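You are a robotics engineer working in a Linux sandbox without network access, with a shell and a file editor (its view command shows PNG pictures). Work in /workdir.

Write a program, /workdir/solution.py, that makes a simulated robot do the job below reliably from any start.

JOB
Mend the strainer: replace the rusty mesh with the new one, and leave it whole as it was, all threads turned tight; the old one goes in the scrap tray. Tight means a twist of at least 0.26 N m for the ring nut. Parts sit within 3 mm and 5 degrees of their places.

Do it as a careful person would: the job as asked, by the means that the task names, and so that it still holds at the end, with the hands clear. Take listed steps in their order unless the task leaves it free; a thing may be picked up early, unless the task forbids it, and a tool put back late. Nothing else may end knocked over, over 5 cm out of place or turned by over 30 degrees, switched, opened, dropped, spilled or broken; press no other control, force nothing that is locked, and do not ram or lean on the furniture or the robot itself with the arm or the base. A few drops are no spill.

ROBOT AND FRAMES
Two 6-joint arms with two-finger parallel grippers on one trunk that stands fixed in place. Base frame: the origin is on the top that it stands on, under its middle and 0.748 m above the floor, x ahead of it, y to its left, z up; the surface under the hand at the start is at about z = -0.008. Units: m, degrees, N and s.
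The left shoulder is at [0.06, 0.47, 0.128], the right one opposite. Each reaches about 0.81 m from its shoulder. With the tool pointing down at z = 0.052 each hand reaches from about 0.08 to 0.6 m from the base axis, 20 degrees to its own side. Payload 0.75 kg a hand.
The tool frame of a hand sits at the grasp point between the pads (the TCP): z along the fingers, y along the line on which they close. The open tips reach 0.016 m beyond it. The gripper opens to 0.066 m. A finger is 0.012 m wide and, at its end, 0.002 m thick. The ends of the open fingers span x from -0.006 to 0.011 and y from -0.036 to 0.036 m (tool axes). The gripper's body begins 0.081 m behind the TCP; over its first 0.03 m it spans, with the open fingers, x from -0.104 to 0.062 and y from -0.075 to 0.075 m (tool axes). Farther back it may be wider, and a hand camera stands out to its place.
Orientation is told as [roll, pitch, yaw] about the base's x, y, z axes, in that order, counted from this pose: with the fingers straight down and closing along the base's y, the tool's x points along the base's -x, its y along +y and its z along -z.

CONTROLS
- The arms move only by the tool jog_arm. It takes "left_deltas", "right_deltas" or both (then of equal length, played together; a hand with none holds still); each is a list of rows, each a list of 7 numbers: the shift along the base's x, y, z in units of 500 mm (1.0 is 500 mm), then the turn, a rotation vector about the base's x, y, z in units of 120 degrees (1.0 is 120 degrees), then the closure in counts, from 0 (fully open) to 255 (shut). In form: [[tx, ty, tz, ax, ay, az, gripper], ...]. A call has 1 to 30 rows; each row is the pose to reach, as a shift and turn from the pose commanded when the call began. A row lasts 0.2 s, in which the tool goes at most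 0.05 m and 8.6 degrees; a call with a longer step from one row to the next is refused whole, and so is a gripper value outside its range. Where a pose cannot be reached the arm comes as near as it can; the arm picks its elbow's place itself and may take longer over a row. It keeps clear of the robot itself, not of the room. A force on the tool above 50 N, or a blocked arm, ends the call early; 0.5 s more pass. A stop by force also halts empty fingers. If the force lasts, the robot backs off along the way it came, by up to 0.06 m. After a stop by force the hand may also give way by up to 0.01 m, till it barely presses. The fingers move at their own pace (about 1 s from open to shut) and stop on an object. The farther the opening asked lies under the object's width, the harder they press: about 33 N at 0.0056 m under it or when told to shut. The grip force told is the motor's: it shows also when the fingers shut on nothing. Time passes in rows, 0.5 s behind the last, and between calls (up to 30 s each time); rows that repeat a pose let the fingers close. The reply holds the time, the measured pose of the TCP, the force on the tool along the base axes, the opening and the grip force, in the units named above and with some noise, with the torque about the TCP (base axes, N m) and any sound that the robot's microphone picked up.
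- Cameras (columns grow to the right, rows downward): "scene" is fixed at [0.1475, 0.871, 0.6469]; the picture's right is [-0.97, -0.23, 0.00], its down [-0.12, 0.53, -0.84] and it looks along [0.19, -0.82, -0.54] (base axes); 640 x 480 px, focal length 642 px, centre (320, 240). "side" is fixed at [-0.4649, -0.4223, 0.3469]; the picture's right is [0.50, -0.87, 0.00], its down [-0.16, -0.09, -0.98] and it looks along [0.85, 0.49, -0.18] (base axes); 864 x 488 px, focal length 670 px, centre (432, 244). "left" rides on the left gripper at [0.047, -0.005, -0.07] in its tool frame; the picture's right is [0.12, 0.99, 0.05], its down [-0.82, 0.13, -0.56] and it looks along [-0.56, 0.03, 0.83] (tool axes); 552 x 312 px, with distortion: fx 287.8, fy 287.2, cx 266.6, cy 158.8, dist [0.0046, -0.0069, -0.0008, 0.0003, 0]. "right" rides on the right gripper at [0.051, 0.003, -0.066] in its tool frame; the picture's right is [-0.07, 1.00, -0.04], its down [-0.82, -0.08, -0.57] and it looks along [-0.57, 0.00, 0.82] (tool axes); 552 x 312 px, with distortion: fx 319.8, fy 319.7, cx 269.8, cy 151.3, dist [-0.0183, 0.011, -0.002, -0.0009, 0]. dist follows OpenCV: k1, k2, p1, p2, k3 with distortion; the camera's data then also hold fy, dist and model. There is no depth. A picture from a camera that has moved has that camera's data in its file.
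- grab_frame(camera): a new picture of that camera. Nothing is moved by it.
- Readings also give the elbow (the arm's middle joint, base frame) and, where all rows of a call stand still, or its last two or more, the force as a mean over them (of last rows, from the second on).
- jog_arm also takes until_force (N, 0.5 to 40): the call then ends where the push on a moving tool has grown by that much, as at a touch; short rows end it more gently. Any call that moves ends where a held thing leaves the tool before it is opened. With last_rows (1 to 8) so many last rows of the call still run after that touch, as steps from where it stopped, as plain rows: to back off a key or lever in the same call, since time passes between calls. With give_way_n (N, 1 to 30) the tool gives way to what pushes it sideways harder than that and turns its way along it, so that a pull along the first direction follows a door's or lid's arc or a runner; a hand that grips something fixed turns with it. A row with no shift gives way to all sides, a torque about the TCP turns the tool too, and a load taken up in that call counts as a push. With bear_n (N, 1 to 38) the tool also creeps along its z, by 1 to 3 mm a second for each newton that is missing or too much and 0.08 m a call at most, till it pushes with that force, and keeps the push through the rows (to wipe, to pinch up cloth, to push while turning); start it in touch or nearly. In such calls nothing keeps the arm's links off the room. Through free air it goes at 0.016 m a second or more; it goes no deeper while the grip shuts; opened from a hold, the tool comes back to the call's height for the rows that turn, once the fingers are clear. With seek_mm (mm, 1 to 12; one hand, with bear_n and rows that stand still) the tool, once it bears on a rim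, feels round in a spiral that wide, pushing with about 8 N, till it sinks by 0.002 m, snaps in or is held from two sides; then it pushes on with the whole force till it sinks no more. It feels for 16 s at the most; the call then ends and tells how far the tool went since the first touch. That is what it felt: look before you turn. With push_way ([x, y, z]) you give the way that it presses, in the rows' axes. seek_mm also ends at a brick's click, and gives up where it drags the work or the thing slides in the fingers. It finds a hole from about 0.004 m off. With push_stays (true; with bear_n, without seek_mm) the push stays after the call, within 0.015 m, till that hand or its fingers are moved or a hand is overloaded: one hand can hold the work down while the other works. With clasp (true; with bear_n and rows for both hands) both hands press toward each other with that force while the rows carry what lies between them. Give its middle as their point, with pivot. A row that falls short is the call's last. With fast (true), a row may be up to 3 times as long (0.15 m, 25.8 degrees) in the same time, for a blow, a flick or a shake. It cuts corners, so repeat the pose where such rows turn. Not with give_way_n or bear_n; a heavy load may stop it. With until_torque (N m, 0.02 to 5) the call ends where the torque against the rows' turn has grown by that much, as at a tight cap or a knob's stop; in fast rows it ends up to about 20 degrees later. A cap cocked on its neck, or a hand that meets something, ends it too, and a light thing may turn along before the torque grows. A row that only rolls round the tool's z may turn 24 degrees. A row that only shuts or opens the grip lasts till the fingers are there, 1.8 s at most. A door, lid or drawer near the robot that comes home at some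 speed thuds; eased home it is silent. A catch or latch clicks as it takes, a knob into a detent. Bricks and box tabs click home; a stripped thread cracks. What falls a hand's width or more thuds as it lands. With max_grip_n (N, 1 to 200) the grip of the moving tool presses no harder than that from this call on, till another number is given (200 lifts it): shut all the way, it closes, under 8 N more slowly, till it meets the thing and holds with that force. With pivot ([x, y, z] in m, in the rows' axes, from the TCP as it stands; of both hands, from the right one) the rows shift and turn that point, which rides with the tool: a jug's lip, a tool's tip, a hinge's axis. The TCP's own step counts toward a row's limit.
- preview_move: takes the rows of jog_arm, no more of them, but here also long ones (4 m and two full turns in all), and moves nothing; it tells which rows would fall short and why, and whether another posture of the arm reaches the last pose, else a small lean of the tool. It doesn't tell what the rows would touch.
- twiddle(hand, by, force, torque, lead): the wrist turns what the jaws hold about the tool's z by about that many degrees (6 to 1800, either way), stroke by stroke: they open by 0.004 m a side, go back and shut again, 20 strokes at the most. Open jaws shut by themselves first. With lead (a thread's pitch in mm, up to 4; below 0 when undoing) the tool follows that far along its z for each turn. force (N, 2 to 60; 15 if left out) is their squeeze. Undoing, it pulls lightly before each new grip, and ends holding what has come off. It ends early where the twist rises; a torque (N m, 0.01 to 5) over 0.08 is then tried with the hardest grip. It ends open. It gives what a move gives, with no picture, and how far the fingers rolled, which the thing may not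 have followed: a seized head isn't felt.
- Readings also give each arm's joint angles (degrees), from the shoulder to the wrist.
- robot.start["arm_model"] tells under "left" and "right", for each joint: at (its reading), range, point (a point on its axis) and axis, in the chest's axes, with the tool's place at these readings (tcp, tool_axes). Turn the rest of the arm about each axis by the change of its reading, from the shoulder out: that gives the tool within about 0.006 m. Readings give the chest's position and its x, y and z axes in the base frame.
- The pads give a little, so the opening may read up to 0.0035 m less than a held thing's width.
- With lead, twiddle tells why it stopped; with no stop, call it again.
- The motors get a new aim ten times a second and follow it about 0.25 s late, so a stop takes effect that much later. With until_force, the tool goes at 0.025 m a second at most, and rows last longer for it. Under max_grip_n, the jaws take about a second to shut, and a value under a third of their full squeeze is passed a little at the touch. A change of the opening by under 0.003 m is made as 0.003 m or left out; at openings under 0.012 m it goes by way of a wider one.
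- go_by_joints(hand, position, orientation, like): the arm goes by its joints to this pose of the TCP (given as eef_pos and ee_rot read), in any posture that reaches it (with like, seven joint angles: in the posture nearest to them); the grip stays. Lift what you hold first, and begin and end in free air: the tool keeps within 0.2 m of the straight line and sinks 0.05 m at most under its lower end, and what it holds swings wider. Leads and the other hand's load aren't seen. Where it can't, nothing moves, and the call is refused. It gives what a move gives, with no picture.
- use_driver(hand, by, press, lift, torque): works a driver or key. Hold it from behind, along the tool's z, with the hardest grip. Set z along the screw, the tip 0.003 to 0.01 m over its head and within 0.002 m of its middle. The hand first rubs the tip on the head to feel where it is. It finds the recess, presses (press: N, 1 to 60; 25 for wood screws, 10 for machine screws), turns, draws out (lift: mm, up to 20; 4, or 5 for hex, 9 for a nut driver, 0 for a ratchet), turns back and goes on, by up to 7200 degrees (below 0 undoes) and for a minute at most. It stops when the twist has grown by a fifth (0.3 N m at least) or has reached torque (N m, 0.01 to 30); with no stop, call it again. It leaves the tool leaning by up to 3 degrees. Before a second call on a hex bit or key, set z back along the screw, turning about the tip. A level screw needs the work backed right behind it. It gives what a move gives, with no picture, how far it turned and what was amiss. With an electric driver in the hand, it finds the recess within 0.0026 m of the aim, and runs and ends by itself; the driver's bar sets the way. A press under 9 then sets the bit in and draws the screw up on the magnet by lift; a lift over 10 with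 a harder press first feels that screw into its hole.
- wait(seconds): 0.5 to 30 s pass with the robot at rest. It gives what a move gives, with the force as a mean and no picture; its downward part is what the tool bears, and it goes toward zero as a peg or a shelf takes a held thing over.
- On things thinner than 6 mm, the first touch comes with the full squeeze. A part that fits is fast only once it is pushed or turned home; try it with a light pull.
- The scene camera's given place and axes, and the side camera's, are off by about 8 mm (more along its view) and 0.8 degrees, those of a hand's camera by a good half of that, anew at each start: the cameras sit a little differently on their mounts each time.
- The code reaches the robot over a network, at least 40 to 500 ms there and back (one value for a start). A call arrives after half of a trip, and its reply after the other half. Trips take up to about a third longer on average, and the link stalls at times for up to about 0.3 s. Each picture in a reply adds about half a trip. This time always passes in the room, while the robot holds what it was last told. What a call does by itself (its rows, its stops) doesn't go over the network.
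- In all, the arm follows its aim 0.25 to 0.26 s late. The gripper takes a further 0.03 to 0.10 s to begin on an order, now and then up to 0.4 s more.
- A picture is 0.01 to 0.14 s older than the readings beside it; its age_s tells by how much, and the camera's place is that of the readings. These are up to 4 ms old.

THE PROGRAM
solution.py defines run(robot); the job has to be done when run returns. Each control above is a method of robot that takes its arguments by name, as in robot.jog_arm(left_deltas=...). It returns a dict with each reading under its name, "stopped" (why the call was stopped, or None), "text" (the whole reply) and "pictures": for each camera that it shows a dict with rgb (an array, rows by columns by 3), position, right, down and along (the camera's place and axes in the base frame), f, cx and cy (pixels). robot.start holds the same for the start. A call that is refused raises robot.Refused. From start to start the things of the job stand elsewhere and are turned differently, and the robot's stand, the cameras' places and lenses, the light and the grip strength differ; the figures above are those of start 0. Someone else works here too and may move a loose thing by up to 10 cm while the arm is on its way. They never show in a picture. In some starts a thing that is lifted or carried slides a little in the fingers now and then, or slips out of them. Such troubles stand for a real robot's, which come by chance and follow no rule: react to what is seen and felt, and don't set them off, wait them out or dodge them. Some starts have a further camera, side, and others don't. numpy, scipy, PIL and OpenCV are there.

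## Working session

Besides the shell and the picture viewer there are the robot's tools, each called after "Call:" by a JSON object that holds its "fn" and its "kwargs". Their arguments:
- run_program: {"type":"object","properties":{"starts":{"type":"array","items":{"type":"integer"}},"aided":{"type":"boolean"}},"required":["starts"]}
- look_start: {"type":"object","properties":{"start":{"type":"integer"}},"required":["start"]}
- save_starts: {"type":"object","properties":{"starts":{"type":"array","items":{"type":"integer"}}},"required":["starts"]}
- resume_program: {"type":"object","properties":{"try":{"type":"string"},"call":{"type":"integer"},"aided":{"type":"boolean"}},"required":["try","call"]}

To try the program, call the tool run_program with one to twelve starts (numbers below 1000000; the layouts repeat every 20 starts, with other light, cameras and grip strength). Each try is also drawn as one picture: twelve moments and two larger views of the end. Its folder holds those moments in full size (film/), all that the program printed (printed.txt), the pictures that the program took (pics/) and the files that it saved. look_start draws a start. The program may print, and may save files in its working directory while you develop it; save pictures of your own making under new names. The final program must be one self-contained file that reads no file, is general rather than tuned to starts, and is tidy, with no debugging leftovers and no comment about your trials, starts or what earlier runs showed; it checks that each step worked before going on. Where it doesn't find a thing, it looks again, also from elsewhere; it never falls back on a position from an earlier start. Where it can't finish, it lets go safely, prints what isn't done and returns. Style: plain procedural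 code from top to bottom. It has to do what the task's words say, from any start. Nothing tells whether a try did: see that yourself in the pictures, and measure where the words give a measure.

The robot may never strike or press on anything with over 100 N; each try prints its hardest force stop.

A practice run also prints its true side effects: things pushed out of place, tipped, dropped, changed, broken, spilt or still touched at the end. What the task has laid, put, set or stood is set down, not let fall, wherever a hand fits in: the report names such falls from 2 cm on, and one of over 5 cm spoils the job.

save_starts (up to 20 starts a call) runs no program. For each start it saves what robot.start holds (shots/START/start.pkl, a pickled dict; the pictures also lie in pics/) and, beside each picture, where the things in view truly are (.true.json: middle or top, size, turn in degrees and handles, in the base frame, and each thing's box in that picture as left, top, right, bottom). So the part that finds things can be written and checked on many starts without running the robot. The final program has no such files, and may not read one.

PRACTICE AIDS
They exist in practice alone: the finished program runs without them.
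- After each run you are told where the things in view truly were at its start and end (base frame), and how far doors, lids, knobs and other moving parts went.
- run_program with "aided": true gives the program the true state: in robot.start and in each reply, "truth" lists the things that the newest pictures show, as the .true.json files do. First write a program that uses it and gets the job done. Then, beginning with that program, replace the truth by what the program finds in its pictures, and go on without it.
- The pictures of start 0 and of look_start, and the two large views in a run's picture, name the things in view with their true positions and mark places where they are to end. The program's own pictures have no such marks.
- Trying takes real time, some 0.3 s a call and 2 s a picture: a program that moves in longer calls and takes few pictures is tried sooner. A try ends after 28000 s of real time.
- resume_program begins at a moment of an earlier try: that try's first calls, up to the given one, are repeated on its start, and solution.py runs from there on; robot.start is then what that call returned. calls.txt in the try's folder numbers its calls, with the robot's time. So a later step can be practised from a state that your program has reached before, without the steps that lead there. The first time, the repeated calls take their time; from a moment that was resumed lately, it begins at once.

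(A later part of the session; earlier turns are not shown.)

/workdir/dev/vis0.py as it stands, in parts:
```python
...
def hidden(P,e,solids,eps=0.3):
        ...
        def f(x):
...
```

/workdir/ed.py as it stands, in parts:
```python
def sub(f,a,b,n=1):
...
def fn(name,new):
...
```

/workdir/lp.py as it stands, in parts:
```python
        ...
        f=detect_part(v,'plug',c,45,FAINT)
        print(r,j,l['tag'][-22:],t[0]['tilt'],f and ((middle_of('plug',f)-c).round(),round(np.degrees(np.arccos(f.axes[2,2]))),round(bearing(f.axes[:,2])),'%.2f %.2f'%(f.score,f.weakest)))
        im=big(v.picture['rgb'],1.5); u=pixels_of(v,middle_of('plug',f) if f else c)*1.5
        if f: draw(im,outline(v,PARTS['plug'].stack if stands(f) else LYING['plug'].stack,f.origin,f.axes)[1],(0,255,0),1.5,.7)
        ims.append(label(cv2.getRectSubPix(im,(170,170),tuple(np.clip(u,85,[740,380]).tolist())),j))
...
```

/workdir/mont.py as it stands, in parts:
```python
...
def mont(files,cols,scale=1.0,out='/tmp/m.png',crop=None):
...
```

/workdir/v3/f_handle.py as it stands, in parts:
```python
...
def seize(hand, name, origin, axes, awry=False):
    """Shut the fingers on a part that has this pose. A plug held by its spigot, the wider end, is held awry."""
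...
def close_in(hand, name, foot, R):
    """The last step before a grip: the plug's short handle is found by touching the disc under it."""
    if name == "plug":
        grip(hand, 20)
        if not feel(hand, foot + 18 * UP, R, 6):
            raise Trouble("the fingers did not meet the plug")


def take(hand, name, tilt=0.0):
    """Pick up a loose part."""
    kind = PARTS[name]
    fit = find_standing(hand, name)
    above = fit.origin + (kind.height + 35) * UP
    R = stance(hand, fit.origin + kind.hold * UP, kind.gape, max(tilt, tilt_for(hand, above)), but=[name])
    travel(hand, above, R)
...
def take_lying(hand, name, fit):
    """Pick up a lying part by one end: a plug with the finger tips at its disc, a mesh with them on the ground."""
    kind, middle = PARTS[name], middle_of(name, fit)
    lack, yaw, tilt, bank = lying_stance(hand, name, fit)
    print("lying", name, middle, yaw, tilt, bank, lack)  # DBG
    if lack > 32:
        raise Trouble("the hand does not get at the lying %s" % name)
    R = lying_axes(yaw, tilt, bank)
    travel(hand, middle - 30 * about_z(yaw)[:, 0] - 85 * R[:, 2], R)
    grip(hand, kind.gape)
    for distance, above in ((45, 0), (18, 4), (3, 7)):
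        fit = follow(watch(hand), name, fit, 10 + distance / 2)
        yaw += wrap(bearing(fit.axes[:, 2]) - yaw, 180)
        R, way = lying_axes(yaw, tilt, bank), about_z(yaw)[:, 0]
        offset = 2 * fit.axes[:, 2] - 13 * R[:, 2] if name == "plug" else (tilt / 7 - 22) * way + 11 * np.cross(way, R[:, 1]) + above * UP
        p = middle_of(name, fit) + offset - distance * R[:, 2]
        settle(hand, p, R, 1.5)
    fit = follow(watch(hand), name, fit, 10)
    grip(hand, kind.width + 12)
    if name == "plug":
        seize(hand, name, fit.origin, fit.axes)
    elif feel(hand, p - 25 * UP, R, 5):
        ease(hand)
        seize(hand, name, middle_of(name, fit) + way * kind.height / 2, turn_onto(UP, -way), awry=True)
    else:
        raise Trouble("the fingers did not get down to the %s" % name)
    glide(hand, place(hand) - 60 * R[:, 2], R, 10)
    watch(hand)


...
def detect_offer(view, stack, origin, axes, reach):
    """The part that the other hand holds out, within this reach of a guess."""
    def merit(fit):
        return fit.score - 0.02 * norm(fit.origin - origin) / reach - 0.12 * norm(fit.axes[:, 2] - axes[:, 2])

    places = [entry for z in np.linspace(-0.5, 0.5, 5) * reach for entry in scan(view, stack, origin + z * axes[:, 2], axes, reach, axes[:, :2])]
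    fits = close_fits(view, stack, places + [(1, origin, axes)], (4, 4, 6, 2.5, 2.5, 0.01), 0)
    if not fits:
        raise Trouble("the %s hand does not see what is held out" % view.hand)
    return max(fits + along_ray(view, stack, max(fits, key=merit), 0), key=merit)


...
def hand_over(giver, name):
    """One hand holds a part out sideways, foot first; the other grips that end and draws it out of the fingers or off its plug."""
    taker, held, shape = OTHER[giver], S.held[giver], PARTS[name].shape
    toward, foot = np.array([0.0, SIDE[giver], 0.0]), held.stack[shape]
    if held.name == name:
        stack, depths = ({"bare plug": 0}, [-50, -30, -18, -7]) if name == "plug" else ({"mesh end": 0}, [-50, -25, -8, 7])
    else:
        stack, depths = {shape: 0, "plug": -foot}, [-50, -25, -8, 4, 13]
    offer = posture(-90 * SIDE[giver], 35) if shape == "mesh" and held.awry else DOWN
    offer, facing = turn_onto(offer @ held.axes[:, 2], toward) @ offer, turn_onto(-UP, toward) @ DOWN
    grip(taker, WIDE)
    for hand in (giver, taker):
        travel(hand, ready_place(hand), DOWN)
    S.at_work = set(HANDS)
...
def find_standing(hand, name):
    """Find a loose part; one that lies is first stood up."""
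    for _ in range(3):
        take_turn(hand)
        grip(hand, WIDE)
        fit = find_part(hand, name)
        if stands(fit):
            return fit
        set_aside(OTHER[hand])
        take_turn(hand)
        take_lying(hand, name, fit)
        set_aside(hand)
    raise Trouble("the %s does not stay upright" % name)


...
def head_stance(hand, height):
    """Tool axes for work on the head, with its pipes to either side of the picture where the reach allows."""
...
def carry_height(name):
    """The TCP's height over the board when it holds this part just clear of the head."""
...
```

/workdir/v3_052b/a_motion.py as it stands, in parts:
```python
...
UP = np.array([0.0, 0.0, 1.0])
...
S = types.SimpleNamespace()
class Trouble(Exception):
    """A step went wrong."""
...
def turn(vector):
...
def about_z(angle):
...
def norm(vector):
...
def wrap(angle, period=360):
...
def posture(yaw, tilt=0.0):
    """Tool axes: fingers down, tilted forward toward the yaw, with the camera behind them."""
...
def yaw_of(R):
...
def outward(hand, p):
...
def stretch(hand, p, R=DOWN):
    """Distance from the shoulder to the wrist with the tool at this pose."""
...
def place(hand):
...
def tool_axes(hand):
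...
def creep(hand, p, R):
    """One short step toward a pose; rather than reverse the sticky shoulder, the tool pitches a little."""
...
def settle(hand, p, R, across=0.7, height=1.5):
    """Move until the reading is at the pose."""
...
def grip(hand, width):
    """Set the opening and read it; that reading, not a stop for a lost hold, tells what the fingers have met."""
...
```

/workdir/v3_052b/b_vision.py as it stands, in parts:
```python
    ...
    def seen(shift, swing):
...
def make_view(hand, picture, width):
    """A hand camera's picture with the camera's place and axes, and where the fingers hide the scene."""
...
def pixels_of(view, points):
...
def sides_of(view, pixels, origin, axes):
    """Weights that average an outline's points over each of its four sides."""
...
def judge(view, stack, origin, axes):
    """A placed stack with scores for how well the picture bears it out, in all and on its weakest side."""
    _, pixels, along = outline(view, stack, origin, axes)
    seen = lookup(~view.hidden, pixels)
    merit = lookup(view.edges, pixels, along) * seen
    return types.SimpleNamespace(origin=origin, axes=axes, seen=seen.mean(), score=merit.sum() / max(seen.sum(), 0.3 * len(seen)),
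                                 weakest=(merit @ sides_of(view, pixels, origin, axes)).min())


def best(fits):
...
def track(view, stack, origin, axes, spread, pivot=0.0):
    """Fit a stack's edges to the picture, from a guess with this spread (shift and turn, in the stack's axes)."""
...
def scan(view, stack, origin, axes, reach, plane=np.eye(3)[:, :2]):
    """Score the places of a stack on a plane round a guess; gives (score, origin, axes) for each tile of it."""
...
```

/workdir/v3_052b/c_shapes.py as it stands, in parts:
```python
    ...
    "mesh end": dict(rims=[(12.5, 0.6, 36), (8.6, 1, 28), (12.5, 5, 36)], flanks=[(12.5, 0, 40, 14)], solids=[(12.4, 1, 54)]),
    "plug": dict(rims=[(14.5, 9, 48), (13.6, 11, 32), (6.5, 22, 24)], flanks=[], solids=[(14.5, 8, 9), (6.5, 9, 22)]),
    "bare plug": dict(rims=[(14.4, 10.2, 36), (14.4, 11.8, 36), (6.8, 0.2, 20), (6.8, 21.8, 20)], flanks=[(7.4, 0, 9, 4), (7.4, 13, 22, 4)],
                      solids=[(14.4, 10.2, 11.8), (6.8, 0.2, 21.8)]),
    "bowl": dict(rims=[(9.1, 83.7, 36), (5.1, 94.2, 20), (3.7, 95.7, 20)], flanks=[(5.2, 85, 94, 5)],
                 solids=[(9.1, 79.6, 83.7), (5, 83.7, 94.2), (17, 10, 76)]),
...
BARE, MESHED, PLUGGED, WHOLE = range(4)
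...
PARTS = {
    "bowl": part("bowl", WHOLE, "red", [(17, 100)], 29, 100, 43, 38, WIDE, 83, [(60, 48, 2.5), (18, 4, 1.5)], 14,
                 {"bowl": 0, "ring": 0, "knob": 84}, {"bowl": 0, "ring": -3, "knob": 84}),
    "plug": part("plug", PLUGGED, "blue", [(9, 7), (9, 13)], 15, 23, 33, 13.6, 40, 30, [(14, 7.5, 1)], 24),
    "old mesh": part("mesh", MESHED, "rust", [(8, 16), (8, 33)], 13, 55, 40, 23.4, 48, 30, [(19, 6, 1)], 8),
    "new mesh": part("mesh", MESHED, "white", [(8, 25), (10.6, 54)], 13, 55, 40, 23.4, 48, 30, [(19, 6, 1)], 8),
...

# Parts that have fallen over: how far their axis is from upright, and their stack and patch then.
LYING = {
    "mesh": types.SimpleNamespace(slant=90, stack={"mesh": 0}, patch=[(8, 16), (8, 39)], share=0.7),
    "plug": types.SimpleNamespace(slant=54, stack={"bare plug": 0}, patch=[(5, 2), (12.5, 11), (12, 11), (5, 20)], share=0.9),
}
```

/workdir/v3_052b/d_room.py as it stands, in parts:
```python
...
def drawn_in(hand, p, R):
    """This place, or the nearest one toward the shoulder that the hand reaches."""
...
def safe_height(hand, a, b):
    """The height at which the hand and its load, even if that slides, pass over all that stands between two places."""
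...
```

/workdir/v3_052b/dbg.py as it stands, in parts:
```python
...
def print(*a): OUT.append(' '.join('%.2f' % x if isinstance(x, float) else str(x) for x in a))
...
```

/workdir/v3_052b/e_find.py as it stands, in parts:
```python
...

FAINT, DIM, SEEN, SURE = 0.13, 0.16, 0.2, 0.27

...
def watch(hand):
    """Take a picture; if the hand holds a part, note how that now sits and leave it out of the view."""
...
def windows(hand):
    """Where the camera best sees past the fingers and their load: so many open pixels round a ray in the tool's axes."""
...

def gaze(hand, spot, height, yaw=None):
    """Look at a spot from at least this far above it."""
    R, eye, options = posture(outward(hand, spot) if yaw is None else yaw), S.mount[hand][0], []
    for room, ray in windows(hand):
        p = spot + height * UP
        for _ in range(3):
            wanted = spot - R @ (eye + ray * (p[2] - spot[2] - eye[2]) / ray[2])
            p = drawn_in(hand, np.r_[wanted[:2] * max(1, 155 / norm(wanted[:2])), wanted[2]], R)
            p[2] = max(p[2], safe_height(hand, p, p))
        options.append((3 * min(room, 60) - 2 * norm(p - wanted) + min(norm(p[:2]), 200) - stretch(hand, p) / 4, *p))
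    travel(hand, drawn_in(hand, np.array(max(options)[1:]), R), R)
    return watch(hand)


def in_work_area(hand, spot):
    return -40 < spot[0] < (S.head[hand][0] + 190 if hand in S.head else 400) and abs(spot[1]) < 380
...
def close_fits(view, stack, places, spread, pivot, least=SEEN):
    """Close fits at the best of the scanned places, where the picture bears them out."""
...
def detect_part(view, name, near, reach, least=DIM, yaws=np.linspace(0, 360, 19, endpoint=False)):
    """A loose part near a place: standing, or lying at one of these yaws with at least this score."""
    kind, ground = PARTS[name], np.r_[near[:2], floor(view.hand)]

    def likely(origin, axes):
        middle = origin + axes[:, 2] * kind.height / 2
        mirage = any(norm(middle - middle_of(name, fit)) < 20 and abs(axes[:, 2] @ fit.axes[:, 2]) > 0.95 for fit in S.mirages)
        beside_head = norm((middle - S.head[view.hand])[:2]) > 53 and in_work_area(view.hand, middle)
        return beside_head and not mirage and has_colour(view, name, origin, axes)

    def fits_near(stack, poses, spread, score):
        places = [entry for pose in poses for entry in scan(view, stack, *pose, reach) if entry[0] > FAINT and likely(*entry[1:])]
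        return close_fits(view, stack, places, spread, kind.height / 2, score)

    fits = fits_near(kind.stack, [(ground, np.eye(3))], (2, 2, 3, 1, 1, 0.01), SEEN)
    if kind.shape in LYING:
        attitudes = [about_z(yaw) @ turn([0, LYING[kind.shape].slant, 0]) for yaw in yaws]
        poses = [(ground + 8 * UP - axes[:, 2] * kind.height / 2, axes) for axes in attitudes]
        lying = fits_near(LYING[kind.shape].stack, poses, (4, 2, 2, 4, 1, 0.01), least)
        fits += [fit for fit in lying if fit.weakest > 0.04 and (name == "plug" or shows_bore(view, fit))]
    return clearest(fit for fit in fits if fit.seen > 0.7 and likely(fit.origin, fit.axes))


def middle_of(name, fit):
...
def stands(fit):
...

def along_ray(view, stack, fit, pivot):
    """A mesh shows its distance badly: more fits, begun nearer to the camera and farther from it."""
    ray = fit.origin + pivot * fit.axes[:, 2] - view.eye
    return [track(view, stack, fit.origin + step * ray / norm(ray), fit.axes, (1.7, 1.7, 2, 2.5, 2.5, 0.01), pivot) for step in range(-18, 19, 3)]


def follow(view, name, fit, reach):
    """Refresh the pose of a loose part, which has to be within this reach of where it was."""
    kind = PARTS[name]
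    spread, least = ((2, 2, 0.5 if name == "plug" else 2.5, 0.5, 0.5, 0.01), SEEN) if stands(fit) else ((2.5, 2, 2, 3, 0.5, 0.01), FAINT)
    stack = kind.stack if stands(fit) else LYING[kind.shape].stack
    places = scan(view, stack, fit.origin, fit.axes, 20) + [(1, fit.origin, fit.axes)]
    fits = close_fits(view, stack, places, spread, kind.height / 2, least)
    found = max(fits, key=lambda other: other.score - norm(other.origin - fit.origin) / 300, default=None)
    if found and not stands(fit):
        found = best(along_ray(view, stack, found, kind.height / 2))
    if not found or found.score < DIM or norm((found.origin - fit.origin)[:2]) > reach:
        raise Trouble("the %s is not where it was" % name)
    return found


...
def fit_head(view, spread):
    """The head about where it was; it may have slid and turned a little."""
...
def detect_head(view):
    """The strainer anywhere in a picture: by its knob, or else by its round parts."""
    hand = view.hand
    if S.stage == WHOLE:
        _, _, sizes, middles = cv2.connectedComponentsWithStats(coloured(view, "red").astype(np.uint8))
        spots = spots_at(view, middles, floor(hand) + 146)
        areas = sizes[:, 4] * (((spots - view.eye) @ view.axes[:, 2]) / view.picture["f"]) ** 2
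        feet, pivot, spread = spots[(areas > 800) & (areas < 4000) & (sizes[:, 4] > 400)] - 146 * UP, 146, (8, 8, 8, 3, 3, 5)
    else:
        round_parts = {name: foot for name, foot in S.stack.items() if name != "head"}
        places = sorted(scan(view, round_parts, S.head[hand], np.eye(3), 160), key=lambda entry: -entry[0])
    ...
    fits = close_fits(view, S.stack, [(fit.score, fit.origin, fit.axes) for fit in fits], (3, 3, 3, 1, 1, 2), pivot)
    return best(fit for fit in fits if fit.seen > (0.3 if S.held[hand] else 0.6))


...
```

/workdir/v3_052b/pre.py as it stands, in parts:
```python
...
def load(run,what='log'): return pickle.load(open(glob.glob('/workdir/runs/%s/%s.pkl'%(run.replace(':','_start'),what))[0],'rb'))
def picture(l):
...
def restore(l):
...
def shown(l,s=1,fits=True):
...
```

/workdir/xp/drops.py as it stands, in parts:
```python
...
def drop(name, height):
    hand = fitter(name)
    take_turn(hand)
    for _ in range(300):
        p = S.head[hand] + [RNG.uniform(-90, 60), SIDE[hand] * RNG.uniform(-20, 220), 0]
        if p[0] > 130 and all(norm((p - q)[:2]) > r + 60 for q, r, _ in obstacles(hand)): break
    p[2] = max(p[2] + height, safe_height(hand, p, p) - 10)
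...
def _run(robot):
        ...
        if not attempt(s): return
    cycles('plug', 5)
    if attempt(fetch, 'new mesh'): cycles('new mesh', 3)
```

View /tmp/m.png

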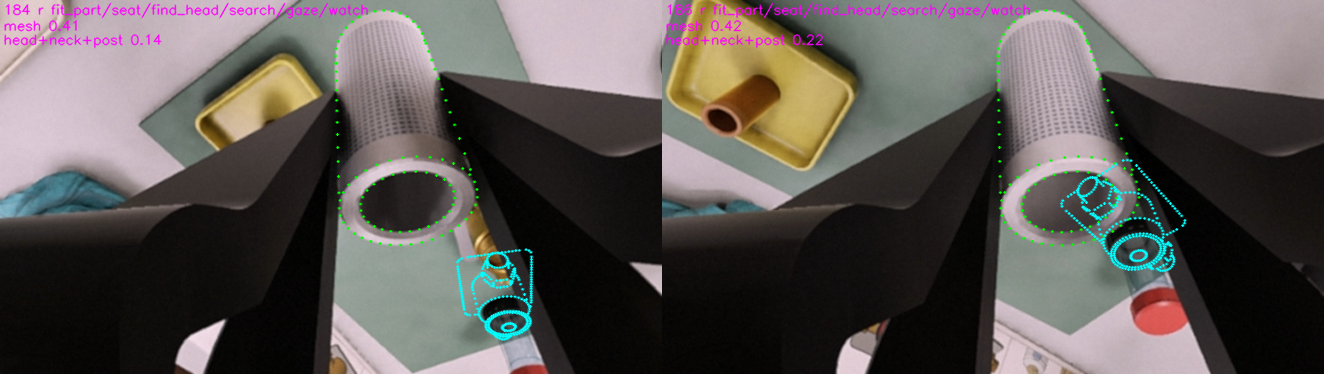

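```bash
cd /workdir; python3 - <<'E'
from ed import *
fn('gaze','''
def gaze(hand, spot, height, yaw=None):
    """Look at a spot from at least this far above it. A loaded hand sees little, so it tilts toward what it does not reach."""
    yaw, eye, options = outward(hand, spot) if yaw is None else yaw, S.mount[hand][0], []
    for (room, ray), tilt in itertools.product(windows(hand), (0, 7, 14, 21) if S.held[hand] else (0,)):
        p, R = spot + height * UP, posture(yaw, tilt)
        for _ in range(3):
            wanted = spot - R @ eye + R @ ray * (p + R @ eye - spot)[2] / (R @ ray)[2]
            p = drawn_in(hand, np.r_[wanted[:2] * max(1, 155 / norm(wanted[:2])), wanted[2]], R)
            p[2] = max(p[2], safe_height(hand, p, p))
        options.append((3 * min(room, 60) - 2 * norm(p - wanted) - 2 * tilt + min(norm(p[:2]), 200) - stretch(hand, p) / 4, tilt, *p))
    _, tilt, *p = max(options)
    travel(hand, drawn_in(hand, np.array(p), posture(yaw, tilt)), posture(yaw, tilt))
    return watch(hand)
''')
sub('e_','''    return best(fit for fit in fits if fit.seen > (0.3 if S.held[hand] else 0.6))
''','''    fits = [fit for fit in fits if "bowl" not in S.loose or norm((fit.origin - S.loose["bowl"])[:2]) > 65]
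    return best(fit for fit in fits if fit.seen > 0.6 or S.held[hand] and fit.seen > 0.3 and fit.score > CLEAR)
''')
sub('e_','FAINT, DIM, SEEN, SURE = 0.13, 0.16, 0.2, 0.27','FAINT, DIM, SEEN, CLEAR, SURE = 0.13, 0.16, 0.2, 0.23, 0.27')
sub('e_','''    for _ in range(3):
        if hand in S.head:
            view = gaze(hand, S.head[hand] + 60 * UP, 150 if S.stage == WHOLE else 115, yaw)
            fit = fit_head(view, (6, 6, 5, 1.3, 1.3, 5))
            if fit.score > SEEN + 0.03 and fit.seen > 0.25:''','''    for higher in (0, 0, 30, 60):
        if hand in S.head:
            view = gaze(hand, S.head[hand] + 60 * UP, higher + (150 if S.stage == WHOLE else 115), yaw)
            fit = fit_head(view, (6, 6, 5, 1.3, 1.3, 5))
            if fit.score > CLEAR and fit.seen > 0.25:''')
E
cat > gz2.py <<'E'
exec(open('/workdir/v3/pre.py').read())
# what gaze would choose, and how much of the head is then seen
for r in sys.argv[1:]:
    L=load(r)
    for i,l in enumerate(L):
        if not l['tag'].endswith('seat/find_head/gaze/windows/watch'): continue
        if i>0 and 'find_head' in L[i-1]['tag']: continue
        v0=restore(l); hand=l['hand']; name=S.held[hand].name
        look=lambda h: restore_view()
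        def restore_view(): return make_view(l['hand'],picture(l),l['width'])
        got=[]
        def travel(h,p,R): got.append((p,R))
        v=gaze(hand,S.head[hand]+60*UP,115,yaw_of(head_stance(hand,carry_height(name))))
        p,R=got[0]; v.eye=p+R@S.mount[hand][0]; v.axes=R@S.mount[hand][1]
        b=max([f for f in L[i+1]['fits'] if 'head' in f['stack']],key=lambda f:f['score'])
        print(r,name,'tilt %.0f'%np.degrees(np.arccos(-R[2,2])),p,'seen %.2f'%judge(v,S.stack,S.head[hand],about_z(S.heading[hand])).seen,'was %.2f score %.2f'%(b['seen'],b['score']))
E
python3 gz2.py 053:321 053:324 053:325 053:333 053:334 053:335 053:336 053:338 053:339 053:349
```

```text
053:321 new mesh tilt 7 [275.6  45.3 182.6] seen 0.33 was 0.22 score 0.23
053:324 new mesh tilt 0 [ 208.9 -102.8  174.5] seen 0.96 was 0.99 score 0.34
053:324 plug tilt 0 [222.7 129.2 177. ] seen 0.72 was 0.72 score 0.33
053:324 bowl tilt 0 [231.5 124.6 176.7] seen 0.30 was 0.33 score 0.32
053:325 new mesh tilt 0 [167.5 -17.8 172.4] seen 0.92 was 0.91 score 0.38
053:325 plug tilt 0 [189.6 151.4 176. ] seen 0.84 was 0.82 score 0.32
053:325 bowl tilt 0 [195.2 146.6 175.8] seen 0.51 was 0.49 score 0.29
053:333 new mesh tilt 0 [133.4 -78.9 178.3] seen 0.88 was 0.90 score 0.34
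053:333 plug tilt 0 [150. 140. 174.] seen 0.93 was 0.93 score 0.33
053:333 bowl tilt 0 [158.3 134.8 173.8] seen 0.76 was 0.75 score 0.31
053:334 new mesh tilt 0 [ 249.6 -149.3  173.8] seen 1.00 was 1.00 score 0.34
053:334 plug tilt 7 [395.5  56.6 172.6] seen 0.82 was 0.93 score 0.30
053:334 bowl tilt 0 [ 258.7 -148.8  175.5] seen 0.96 was 0.95 score 0.32
053:335 new mesh tilt 0 [ 129.6 -128.6  183.3] seen 0.93 was 0.93 score 0.33
053:335 plug tilt 0 [157.5  87.1 184.5] seen 1.00 was 1.00 score 0.36
053:335 bowl tilt 0 [ 134.6 -128.7  185.2] seen 0.78 was 0.76 score 0.32
053:336 new mesh tilt 7 [276.1  42.9 175.3] seen 0.69 was 0.62 score 0.31
053:336 plug tilt 0 [159.7 192.3 176.1] seen 1.00 was 1.00 score 0.36
053:336 bowl tilt 0 [166.6 191.  175.7] seen 0.88 was 0.86 score 0.32
053:338 new mesh tilt nan [203.8 -44.3 172.3] seen 0.80 was 0.82 score 0.32
053:338 plug tilt 0 [180.7 182.6 178.2] seen 1.00 was 1.00 score 0.35
053:338 bowl tilt 0 [181.3 181.2 177.9] seen 1.00 was 1.00 score 0.32
053:339 new mesh tilt nan [ 241.1 -138.8  172.7] seen 0.93 was 0.93 score 0.31
053:339 plug tilt 0 [228.   76.2 168.5] seen 0.94 was 0.95 score 0.34
053:339 bowl tilt 0 [ 246.6 -141.   173.7] seen 0.82 was 0.80 score 0.30
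053:349 new mesh tilt 0 [175.4 -60.6 175.7] seen 1.00 was 1.00 score 0.33
053:349 plug tilt 0 [185.5 162.9 178.6] seen 0.94 was 0.94 score 0.33
053:349 bowl tilt 0 [195.7 156.4 178.6] seen 0.90 was 0.92 score 0.30/workdir/gz2.py:16: RuntimeWarning: invalid value encountered in arccos
  print(r,name,'tilt %.0f'%np.degrees(np.arccos(-R[2,2])),p,'seen %.2f'%judge(v,S.stack,S.head[hand],about_z(S.heading[hand])).seen,'was %.2f score %.2f'%(b['seen'],b['score']))
```

```bash
cd /workdir; cat > gz3.py <<'E'
exec(open('/workdir/v3/pre.py').read())
ims=[]
for r,nm in (('053:321','new mesh'),('053:324','bowl'),('053:325','bowl')):
    L=load(r)
    for i,l in enumerate(L):
        if not l['tag'].endswith('seat/find_head/gaze/windows/watch') or 'find_head' in L[i-1]['tag'] or l['state']['held'][l['hand']].name!=nm: continue
        v0=restore(l); hand=l['hand']
        look=lambda h: make_view(l['hand'],picture(l),l['width'])
        w=windows(hand); v=watch(hand)
        print(r,[(round(float(a)),pixels_of(v,v.eye+v.tool@b*100)) for a,b in w])
        im=shown(L[i+1],.9); hid=cv2.resize(v.hidden.astype(np.uint8),im.shape[1::-1]); im[hid>0]=im[hid>0]*.6+[60,0,0]
        ims.append(im)
mont(ims,3)
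E
python3 gz3.py
```

```text
053:321 [(75, array([90., 80.])), (29, array([450.,  35.]))]
053:324 [(28, array([90., 30.])), (48, array([450.,  50.]))]
053:325 [(37, array([90., 40.])), (43, array([450.,  45.]))]
```

View /tmp/m.png

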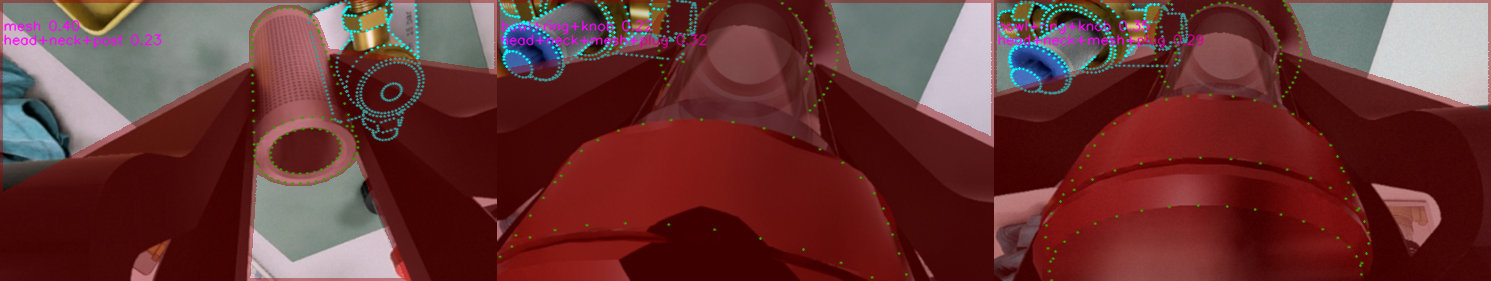

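```bash
cd /workdir; python3 - <<'E'
from ed import *
fn('gaze','''
def gaze(hand, spot, height, yaw=None):
    """Look at a spot from at least this far above it. A loaded hand sees little, so it turns and tilts for a better view."""
    yaw, eye, options = outward(hand, spot) if yaw is None else yaw, S.mount[hand][0], []
    swings = [swing for swing in (0, -40, 40, -80, 80) if abs(wrap(yaw + swing - outward(hand, spot))) < 125]
    for (room, ray), swing, tilt in itertools.product(windows(hand), *((swings, (0, 7, 14, 21)) if S.held[hand] else ([0], [0]))):
        p, R = spot + height * UP, posture(yaw + swing, tilt)
        for _ in range(3):
            wanted = spot - R @ eye + R @ ray * (p + R @ eye - spot)[2] / (R @ ray)[2]
            p = drawn_in(hand, np.r_[wanted[:2] * max(1, 155 / norm(wanted[:2])), wanted[2]], R)
            p[2] = max(p[2], safe_height(hand, p, p))
        comfort = min(norm(p[:2]), 200) - stretch(hand, p) / 4 - abs(swing) * 0.7 - 2 * tilt
        options.append((4 * min(room, 60) - 2 * norm(p - wanted) + comfort, p, R))
    _, p, R = max(options, key=lambda option: option[0])
    travel(hand, drawn_in(hand, p, R), R)
    return watch(hand)
''')
E
sed -i "s/'tilt %.0f'%np.degrees(np.arccos(-R\[2,2\]))/'tilt %.0f swing %.0f'%(np.degrees(np.arccos(min(1,-R[2,2]))),wrap(yaw_of(R)-yaw_of(head_stance(hand,carry_height(name)))))/" gz2.py
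time python3 gz2.py 053:321 053:324 053:325 053:333 053:334 053:335 053:336 053:338 053:339 053:349
```

```text
053:321 new mesh tilt 14 swing 80 [193.9 -45.1 182.6] seen 0.83 was 0.22 score 0.23
053:324 new mesh tilt 0 swing 0 [ 208.9 -102.8  174.5] seen 0.96 was 0.99 score 0.34
053:324 plug tilt 0 swing 0 [222.7 129.2 177. ] seen 0.72 was 0.72 score 0.33
053:324 bowl tilt 14 swing 0 [178.9 -65.8 176.7] seen 0.48 was 0.33 score 0.32
053:325 new mesh tilt 0 swing 40 [219.7 -17.5 172.4] seen 0.81 was 0.91 score 0.38
053:325 plug tilt 0 swing 0 [189.6 151.4 176. ] seen 0.84 was 0.82 score 0.32
053:325 bowl tilt 0 swing 0 [195.2 146.6 175.8] seen 0.51 was 0.49 score 0.29
053:333 new mesh tilt 0 swing 40 [192.5 -68.8 178.3] seen 0.93 was 0.90 score 0.34
053:333 plug tilt 0 swing 0 [150. 140. 174.] seen 0.93 was 0.93 score 0.33
053:333 bowl tilt 0 swing 0 [158.3 134.8 173.8] seen 0.76 was 0.75 score 0.31
053:334 new mesh tilt 0 swing 0 [ 249.6 -149.3  173.8] seen 1.00 was 1.00 score 0.34
053:334 plug tilt 0 swing 40 [316.2  93.7 172.6] seen 0.96 was 0.93 score 0.30
053:334 bowl tilt 0 swing 0 [ 258.7 -148.8  175.5] seen 0.96 was 0.95 score 0.32
053:335 new mesh tilt 0 swing 0 [ 129.6 -128.6  183.3] seen 0.93 was 0.93 score 0.33
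053:335 plug tilt 0 swing 0 [157.5  87.1 184.5] seen 1.00 was 1.00 score 0.36
053:335 bowl tilt 0 swing 0 [ 134.6 -128.7  185.2] seen 0.78 was 0.76 score 0.32
053:336 new mesh tilt 7 swing 0 [276.1  42.9 175.3] seen 0.69 was 0.62 score 0.31
053:336 plug tilt 0 swing 0 [159.7 192.3 176.1] seen 1.00 was 1.00 score 0.36
053:336 bowl tilt 0 swing 0 [166.6 191.  175.7] seen 0.88 was 0.86 score 0.32
053:338 new mesh tilt 0 swing 0 [203.8 -44.3 172.3] seen 0.80 was 0.82 score 0.32
053:338 plug tilt 0 swing 0 [180.7 182.6 178.2] seen 1.00 was 1.00 score 0.35
053:338 bowl tilt 0 swing 0 [181.3 181.2 177.9] seen 1.00 was 1.00 score 0.32
053:339 new mesh tilt 0 swing 0 [ 241.1 -138.8  172.7] seen 0.93 was 0.93 score 0.31
053:339 plug tilt 0 swing 0 [228.   76.2 168.5] seen 0.94 was 0.95 score 0.34
053:339 bowl tilt 0 swing 0 [ 246.6 -141.   173.7] seen 0.82 was 0.80 score 0.30
053:349 new mesh tilt 0 swing 0 [175.4 -60.6 175.7] seen 1.00 was 1.00 score 0.33
053:349 plug tilt 0 swing 0 [185.5 162.9 178.6] seen 0.94 was 0.94 score 0.33
053:349 bowl tilt 0 swing 0 [195.7 156.4 178.6] seen 0.90 was 0.92 score 0.30
real	0m10.486s
user	0m19.769s
sys	0m0.208s
```

```bash
cd /workdir; python3 - <<'E'
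from ed import *
fn('gaze','''
def gaze(hand, spot, height, yaw=None):
    """Look at a spot from at least this far above it. A loaded hand sees little, so it turns and tilts for a better view."""
    eye, ahead, options = S.mount[hand][0], outward(hand, spot), []
    swings, tilts = ((0, -40, 40, -80, 80), (0, 7, 14, 21)) if S.held[hand] else ([0], [0])
    for (room, ray), swing, tilt in itertools.product(windows(hand), swings if yaw is None else [yaw - ahead], tilts):
        p, R = spot + height * UP, posture(ahead + swing, tilt)
        for _ in range(3):
            wanted = spot - R @ eye + R @ ray * (p + R @ eye - spot)[2] / (R @ ray)[2]
            p = drawn_in(hand, np.r_[wanted[:2] * max(1, 155 / norm(wanted[:2])), wanted[2]], R)
            p[2] = max(p[2], safe_height(hand, p, p))
        comfort = min(norm(p[:2]), 200) - stretch(hand, p) / 4 - 0.7 * abs(swing) - 2 * tilt
        options.append((3 * min(room, 60) - 2 * norm(p - wanted) + comfort, p, R))
    _, p, R = max(options, key=lambda option: option[0])
    travel(hand, drawn_in(hand, p, R), R)
    return watch(hand)
''')
sub('e_','''    for higher in (0, 0, 30, 60):
        if hand in S.head:
            view = gaze(hand, S.head[hand] + 60 * UP, higher + (150 if S.stage == WHOLE else 115), yaw)''','''    for higher, way in ((0, yaw), (0, None), (30, yaw), (60, None)):
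        if hand in S.head:
            view = gaze(hand, S.head[hand] + 60 * UP, higher + (150 if S.stage == WHOLE else 115), way)''')
E
python3 gz2.py 053:321 053:324 053:325 053:334 053:336; python3 lp.py 052:325 052:327 052:349 052:331
```

```text
053:321 new mesh tilt 7 swing 0 [275.6  45.3 182.6] seen 0.33 was 0.22 score 0.23
053:324 new mesh tilt 0 swing 0 [ 208.9 -102.8  174.5] seen 0.96 was 0.99 score 0.34
053:324 plug tilt 0 swing 0 [222.7 129.2 177. ] seen 0.72 was 0.72 score 0.33
053:324 bowl tilt 0 swing 0 [231.5 124.6 176.7] seen 0.30 was 0.33 score 0.32
053:325 new mesh tilt 0 swing 0 [167.5 -17.8 172.4] seen 0.92 was 0.91 score 0.38
053:325 plug tilt 0 swing 0 [189.6 151.4 176. ] seen 0.84 was 0.82 score 0.32
053:325 bowl tilt 0 swing 0 [195.2 146.6 175.8] seen 0.51 was 0.49 score 0.29
053:334 new mesh tilt 0 swing 0 [ 249.6 -149.3  173.8] seen 1.00 was 1.00 score 0.34
053:334 plug tilt 7 swing 0 [395.5  56.6 172.6] seen 0.82 was 0.93 score 0.30
053:334 bowl tilt 0 swing 0 [ 258.7 -148.8  175.5] seen 0.96 was 0.95 score 0.32
053:336 new mesh tilt 7 swing 0 [276.1  42.9 175.3] seen 0.69 was 0.62 score 0.31
053:336 plug tilt 0 swing 0 [159.7 192.3 176.1] seen 1.00 was 1.00 score 0.36
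053:336 bowl tilt 0 swing 0 [166.6 191.  175.7] seen 0.88 was 0.86 score 0.32
052:325 58 part/search/gaze/watch 122 None
052:325 59 part/search/gaze/watch 122 (array([ 1., -8.,  4.]), 55, 160, '0.19 0.11')
052:325 60 ect/confirm/gaze/watch 122 (array([ -8., -10.,   2.]), 55, 159, '0.24 0.17')
052:325 61 nding/take_lying/watch 122 None
052:325 62 nding/take_lying/watch 122 (array([ 2.,  0., -1.]), 54, 160, '0.13 0.07')
052:325 63 nding/take_lying/watch 122 (array([-2., -1., -0.]), 54, 163, '0.19 0.11')
052:325 64 nding/take_lying/watch 122 None
052:327 63 part/search/gaze/watch 122 (array([ 5., -1.,  1.]), 55, 154, '0.20 0.14')
052:327 64 ect/confirm/gaze/watch 122 (array([ 5., -2.,  4.]), 54, 134, '0.20 0.18')
052:327 65 nding/take_lying/watch 122 (array([ 8., 10.,  2.]), 53, 152, '0.15 0.10')
052:327 66 nding/take_lying/watch 122 None
052:327 67 nding/take_lying/watch 122 None
052:327 68 nding/take_lying/watch 122 None
052:327 69 part/search/gaze/watch 122 (array([ 4., -6.,  1.]), 55, -170, '0.19 0.12')
052:349 81 part/search/gaze/watch 51 None
052:349 82 fetch/take/watch 51 (array([-2., -5., -2.]), 53, -2, '0.18 0.15')
052:349 83 part/search/gaze/watch 51 (array([-2., -6., -3.]), 53, 2, '0.17 0.11')
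052:349 84 ect/confirm/gaze/watch 51 (array([-2., -5., -1.]), 53, 1, '0.19 0.13')
052:349 85 part/search/gaze/watch 51 (array([-2., -6., -1.]), 53, 2, '0.18 0.13')
052:349 86 ect/confirm/gaze/watch 51 (array([-2., -5., -1.]), 53, 2, '0.19 0.12')
052:349 87 part/search/gaze/watch 51 (array([-2., -5., -1.]), 53, 1, '0.18 0.12')
052:331 69 part/search/gaze/watch 51 (array([ 3.,  1., -2.]), 55, -153, '0.19 0.15')
052:331 70 ect/confirm/gaze/watch 51 (array([ 3.,  0., -0.]), 54, -152, '0.16 0.07')
052:331 71 part/search/gaze/watch 51 (array([ 3.,  1., -0.]), 55, -151, '0.16 0.07')
052:331 72 ect/confirm/gaze/watch 51 (array([3., 1., 0.]), 54, -151, '0.16 0.08')
052:331 73 part/search/gaze/watch 51 (array([ 3.,  0., -1.]), 54, -154, '0.17 0.10')
052:331 74 ect/confirm/gaze/watch 51 (array([ 3., -0., -0.]), 54, -161, '0.16 0.11')
052:331 75 part/search/gaze/watch 51 (array([ 3.,  0., -0.]), 54, -151, '0.16 0.06')
```

View /tmp/m.png

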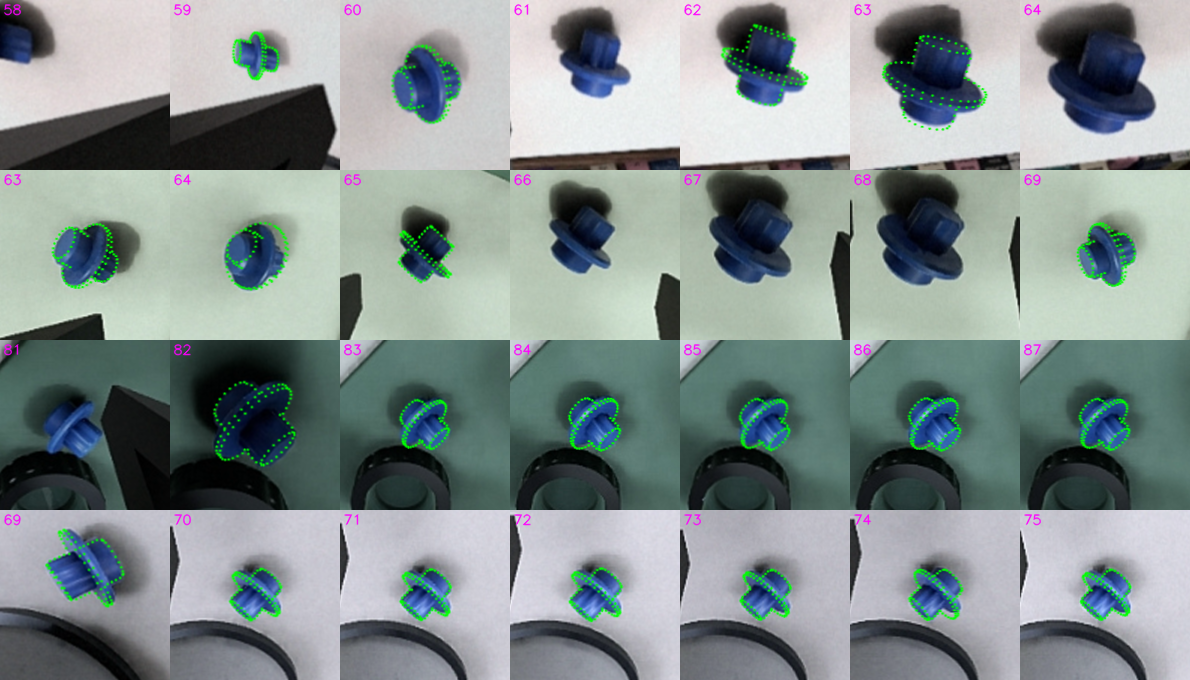

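```bash
cd /workdir; python3 - <<'E'
from ed import *
sub('c_','''    "bare plug": dict(rims=[(14.4, 10.2, 36), (14.4, 11.8, 36), (6.8, 0.2, 20), (6.8, 21.8, 20)], flanks=[(7.4, 0, 9, 4), (7.4, 13, 22, 4)],
                      solids=[(14.4, 10.2, 11.8), (6.8, 0.2, 21.8)]),
''','''    "bare plug": dict(rims=[(8, 0.3, 24), (14.3, 8.3, 32), (14.3, 10.7, 32), (6.7, 21.6, 20)], flanks=[(8.2, 0, 8, 5), (7.1, 11, 22, 7)],
                      solids=[(8, 0.3, 8.3), (14.3, 8.3, 10.7), (6.7, 10.7, 21.6)]),
    "upturned plug": dict(rims=[(6.7, 0.4, 20), (14.3, 11.3, 32), (14.3, 13.7, 32), (8, 21.7, 24)], flanks=[(7.1, 0, 11, 7), (8.2, 14, 22, 5)],
                          solids=[(6.7, 0.4, 11.3), (14.3, 11.3, 13.7), (8, 13.7, 21.7)]),
''')
sub('c_','''# Parts that have fallen over: how far their axis is from upright, and their stack and patch then.
LYING = {
    "mesh": types.SimpleNamespace(slant=90, stack={"mesh": 0}, patch=[(8, 16), (8, 39)], share=0.7),
    "plug": types.SimpleNamespace(slant=54, stack={"bare plug": 0}, patch=[(5, 2), (12.5, 11), (12, 11), (5, 20)], share=0.9),
}''','''# Parts that have fallen over: the shapes that they show, each with how far its axis is from upright, and their patch then.
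LYING = {
    "mesh": types.SimpleNamespace(slants={"mesh": 90}, patch=[(8, 16), (8, 39)], share=0.7),
    "plug": types.SimpleNamespace(slants={"bare plug": 51, "upturned plug": 58}, patch=[(5, 2), (12, 10), (12, 12), (5, 20)], share=0.85),
}''')
sub('b_','''    return types.SimpleNamespace(origin=origin, axes=axes, seen=seen.mean(), score=merit.sum() / max(seen.sum(), 0.3 * len(seen)),
                                 weakest=(merit @ sides_of(view, pixels, origin, axes)).min())''','''    return types.SimpleNamespace(stack=stack, origin=origin, axes=axes, seen=seen.mean(), score=merit.sum() / max(seen.sum(), 0.3 * len(seen)),
                                 weakest=(merit @ sides_of(view, pixels, origin, axes)).min())''')
sub('e_','''    if kind.shape in LYING:
        attitudes = [about_z(yaw) @ turn([0, LYING[kind.shape].slant, 0]) for yaw in yaws]
        poses = [(ground + 8 * UP - axes[:, 2] * kind.height / 2, axes) for axes in attitudes]
        lying = fits_near(LYING[kind.shape].stack, poses, (4, 2, 2, 4, 1, 0.01), least)''','''    for shape, slant in LYING[kind.shape].slants.items() if kind.shape in LYING else ():
        attitudes = [about_z(yaw) @ turn([0, slant, 0]) for yaw in yaws]
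        poses = [(ground + 8 * UP - axes[:, 2] * kind.height / 2, axes) for axes in attitudes]
        lying = fits_near({shape: 0}, poses, (4, 2, 2, 4, 1, 0.01), least)''')
sub('e_','''    stack = kind.stack if stands(fit) else LYING[kind.shape].stack
    places = scan(view, stack, fit.origin, fit.axes, 20) + [(1, fit.origin, fit.axes)]
    fits = close_fits(view, stack, places, spread, kind.height / 2, least)''','''    places = scan(view, fit.stack, fit.origin, fit.axes, 20) + [(1, fit.origin, fit.axes)]
    fits = close_fits(view, fit.stack, places, spread, kind.height / 2, least)''')
sub('e_','found = best(along_ray(view, stack, found, kind.height / 2))','found = best(along_ray(view, found, kind.height / 2))')
sub('e_','def along_ray(view, stack, fit, pivot):','def along_ray(view, fit, pivot):')
sub('e_','track(view, stack, fit.origin + step * ray','track(view, fit.stack, fit.origin + step * ray')
sub('f_','along_ray(view, stack, max(fits, key=merit), 0)','along_ray(view, max(fits, key=merit), 0)')
sub('f_','({"bare plug": 0}, [-50','({"upturned plug": 0}, [-50')
E
sed -i "s/PARTS\['plug'\].stack if stands(f) else LYING\['plug'\].stack/f.stack/; s/f and ((middle_of/f and (*f.stack,(middle_of/" lp.py;  python3 lp.py 052:325 052:327 052:349 052:331
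```

```text
052:325 58 part/search/gaze/watch 122 None
052:325 59 part/search/gaze/watch 122 ('upturned plug', array([ 3., -7.,  5.]), 58, 18, '0.22 0.15')
052:325 60 ect/confirm/gaze/watch 122 ('upturned plug', array([ -8., -11.,  -1.]), 60, 164, '0.25 0.23')
052:325 61 nding/take_lying/watch 122 ('upturned plug', array([ 3., -0., -1.]), 59, 164, '0.18 0.11')
052:325 62 nding/take_lying/watch 122 ('upturned plug', array([5., 2., 2.]), 58, 159, '0.18 0.12')
052:325 63 nding/take_lying/watch 122 None
052:325 64 nding/take_lying/watch 122 None
052:327 63 part/search/gaze/watch 122 ('upturned plug', array([ 5., -3., -2.]), 59, 157, '0.23 0.18')
052:327 64 ect/confirm/gaze/watch 122 ('upturned plug', array([ 5., -7., -3.]), 59, 161, '0.25 0.22')
052:327 65 nding/take_lying/watch 122 ('upturned plug', array([ 6.,  9., -1.]), 56, 155, '0.16 0.08')
052:327 66 nding/take_lying/watch 122 ('upturned plug', array([ 5.,  7., -1.]), 57, 155, '0.19 0.11')
052:327 67 nding/take_lying/watch 122 None
052:327 68 nding/take_lying/watch 122 None
052:327 69 part/search/gaze/watch 122 ('upturned plug', array([ 5., -7., -1.]), 59, -165, '0.22 0.18')
052:349 81 part/search/gaze/watch 51 ('bare plug', array([-1., -7., -3.]), 51, -2, '0.17 0.09')
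052:349 82 fetch/take/watch 51 ('bare plug', array([-2., -4., -1.]), 50, 1, '0.22 0.17')
052:349 83 part/search/gaze/watch 51 ('bare plug', array([-1., -6., -3.]), 52, -6, '0.20 0.17')
052:349 84 ect/confirm/gaze/watch 51 ('bare plug', array([-1., -6., -3.]), 52, -6, '0.22 0.19')
052:349 85 part/search/gaze/watch 51 ('bare plug', array([-1., -7., -3.]), 52, -5, '0.21 0.19')
052:349 86 ect/confirm/gaze/watch 51 ('bare plug', array([-1., -6., -4.]), 52, -6, '0.22 0.18')
052:349 87 part/search/gaze/watch 51 ('bare plug', array([-1., -6., -3.]), 52, -5, '0.21 0.18')
052:331 69 part/search/gaze/watch 51 ('bare plug', array([ 2.,  0., -4.]), 53, -155, '0.24 0.21')
052:331 70 ect/confirm/gaze/watch 51 ('bare plug', array([ 2., -1., -1.]), 52, -153, '0.21 0.13')
052:331 71 part/search/gaze/watch 51 ('bare plug', array([ 2., -1., -2.]), 52, -156, '0.20 0.15')
052:331 72 ect/confirm/gaze/watch 51 ('bare plug', array([ 2., -1., -2.]), 52, -155, '0.19 0.15')
052:331 73 part/search/gaze/watch 51 ('bare plug', array([ 2., -1., -2.]), 52, -156, '0.20 0.14')
052:331 74 ect/confirm/gaze/watch 51 ('bare plug', array([ 2., -1., -2.]), 52, -157, '0.20 0.16')
052:331 75 part/search/gaze/watch 51 ('bare plug', array([ 2., -2., -2.]), 52, -156, '0.21 0.16')
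```

View /tmp/m.png

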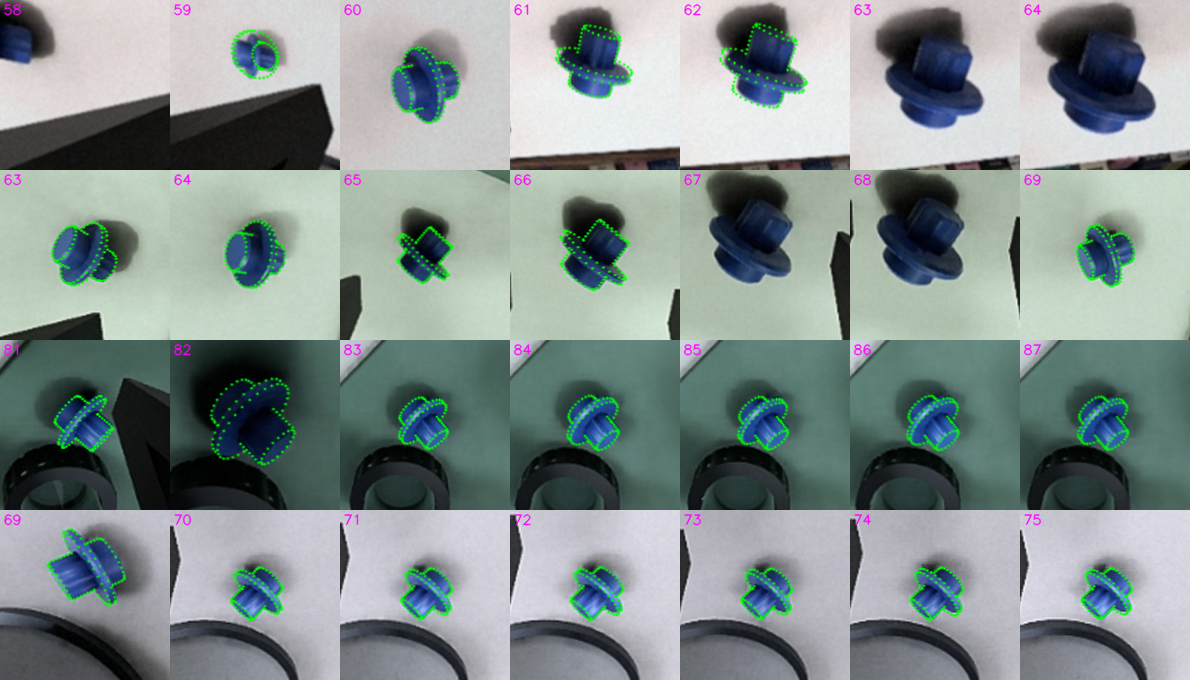

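```bash
cd /workdir; python3 - <<'E'
from ed import *
fn('follow','''
def follow(view, name, fit, reach):
    """Refresh the pose of a loose part, which has to be within this reach of where it was."""
    pivot, squat = PARTS[name].height / 2, name == "plug"
    spread = (2, 2, 0.5 if squat else 2.5, 0.5, 0.5, 0.01) if stands(fit) else (2.5, 2, 2, 3, 2.5 if squat else 0.5, 0.01)
    places = scan(view, fit.stack, fit.origin, fit.axes, 20) + [(1, fit.origin, fit.axes)]
    fits = close_fits(view, fit.stack, places, spread, pivot, SEEN if stands(fit) else FAINT)
    found = max(fits, key=lambda other: other.score - norm(other.origin - fit.origin) / 300, default=None)
    if found and not stands(fit) and not squat:
        found = best(other for other in along_ray(view, found, pivot) if other.score > DIM)
    if not found or norm((found.origin - fit.origin)[:2]) > reach:
        raise Trouble("the %s is not where it was" % name)
    return found
''')
sub('f_','''        offset = 2 * fit.axes[:, 2] - 13 * R[:, 2] if name == "plug" else (tilt / 7 - 22) * way + 11 * np.cross(way, R[:, 1]) + above * UP
        p = middle_of(name, fit) + offset - distance * R[:, 2]
        settle(hand, p, R, 1.5)
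    fit = follow(watch(hand), name, fit, 10)
    grip(hand, kind.width + 12)
    if name == "plug":
        seize(hand, name, fit.origin, fit.axes)''','''        if name == "plug":
            offset = 1.5 * fit.axes[:, 2] - 17 * R[:, 2]
        else:
            offset = (tilt / 7 - 22) * way + 11 * np.cross(way, R[:, 1]) + above * UP
        p = middle_of(name, fit) + offset - distance * R[:, 2]
        settle(hand, p, R, 1.5)
    fit = follow(watch(hand), name, fit, 10)
    print("last", fit.score, *fit.stack, tool_axes(hand).T @ (middle_of(name, fit) - place(hand)))  # DBG
    grip(hand, 1.55 * kind.width)
    if name == "plug":
        creep(hand, p + 4 * R[:, 2], R)
        seize(hand, name, fit.origin, fit.axes)''')
sub('c_','''    "plug": dict(rims=[(14.5''','''    "plug": dict(rims=[(14.5''')
E
sed -i "s/    cycles('plug', 5)/    cycles('plug', 4)/; /cycles('new mesh', 3)/d; s/r + 60 for q/r + 85 for q/; s/p\[0\] > 130/p[0] > 170/" xp/drops.py; python3 mk3.py extra=xp/drops.py
```

```text
(no output)
```

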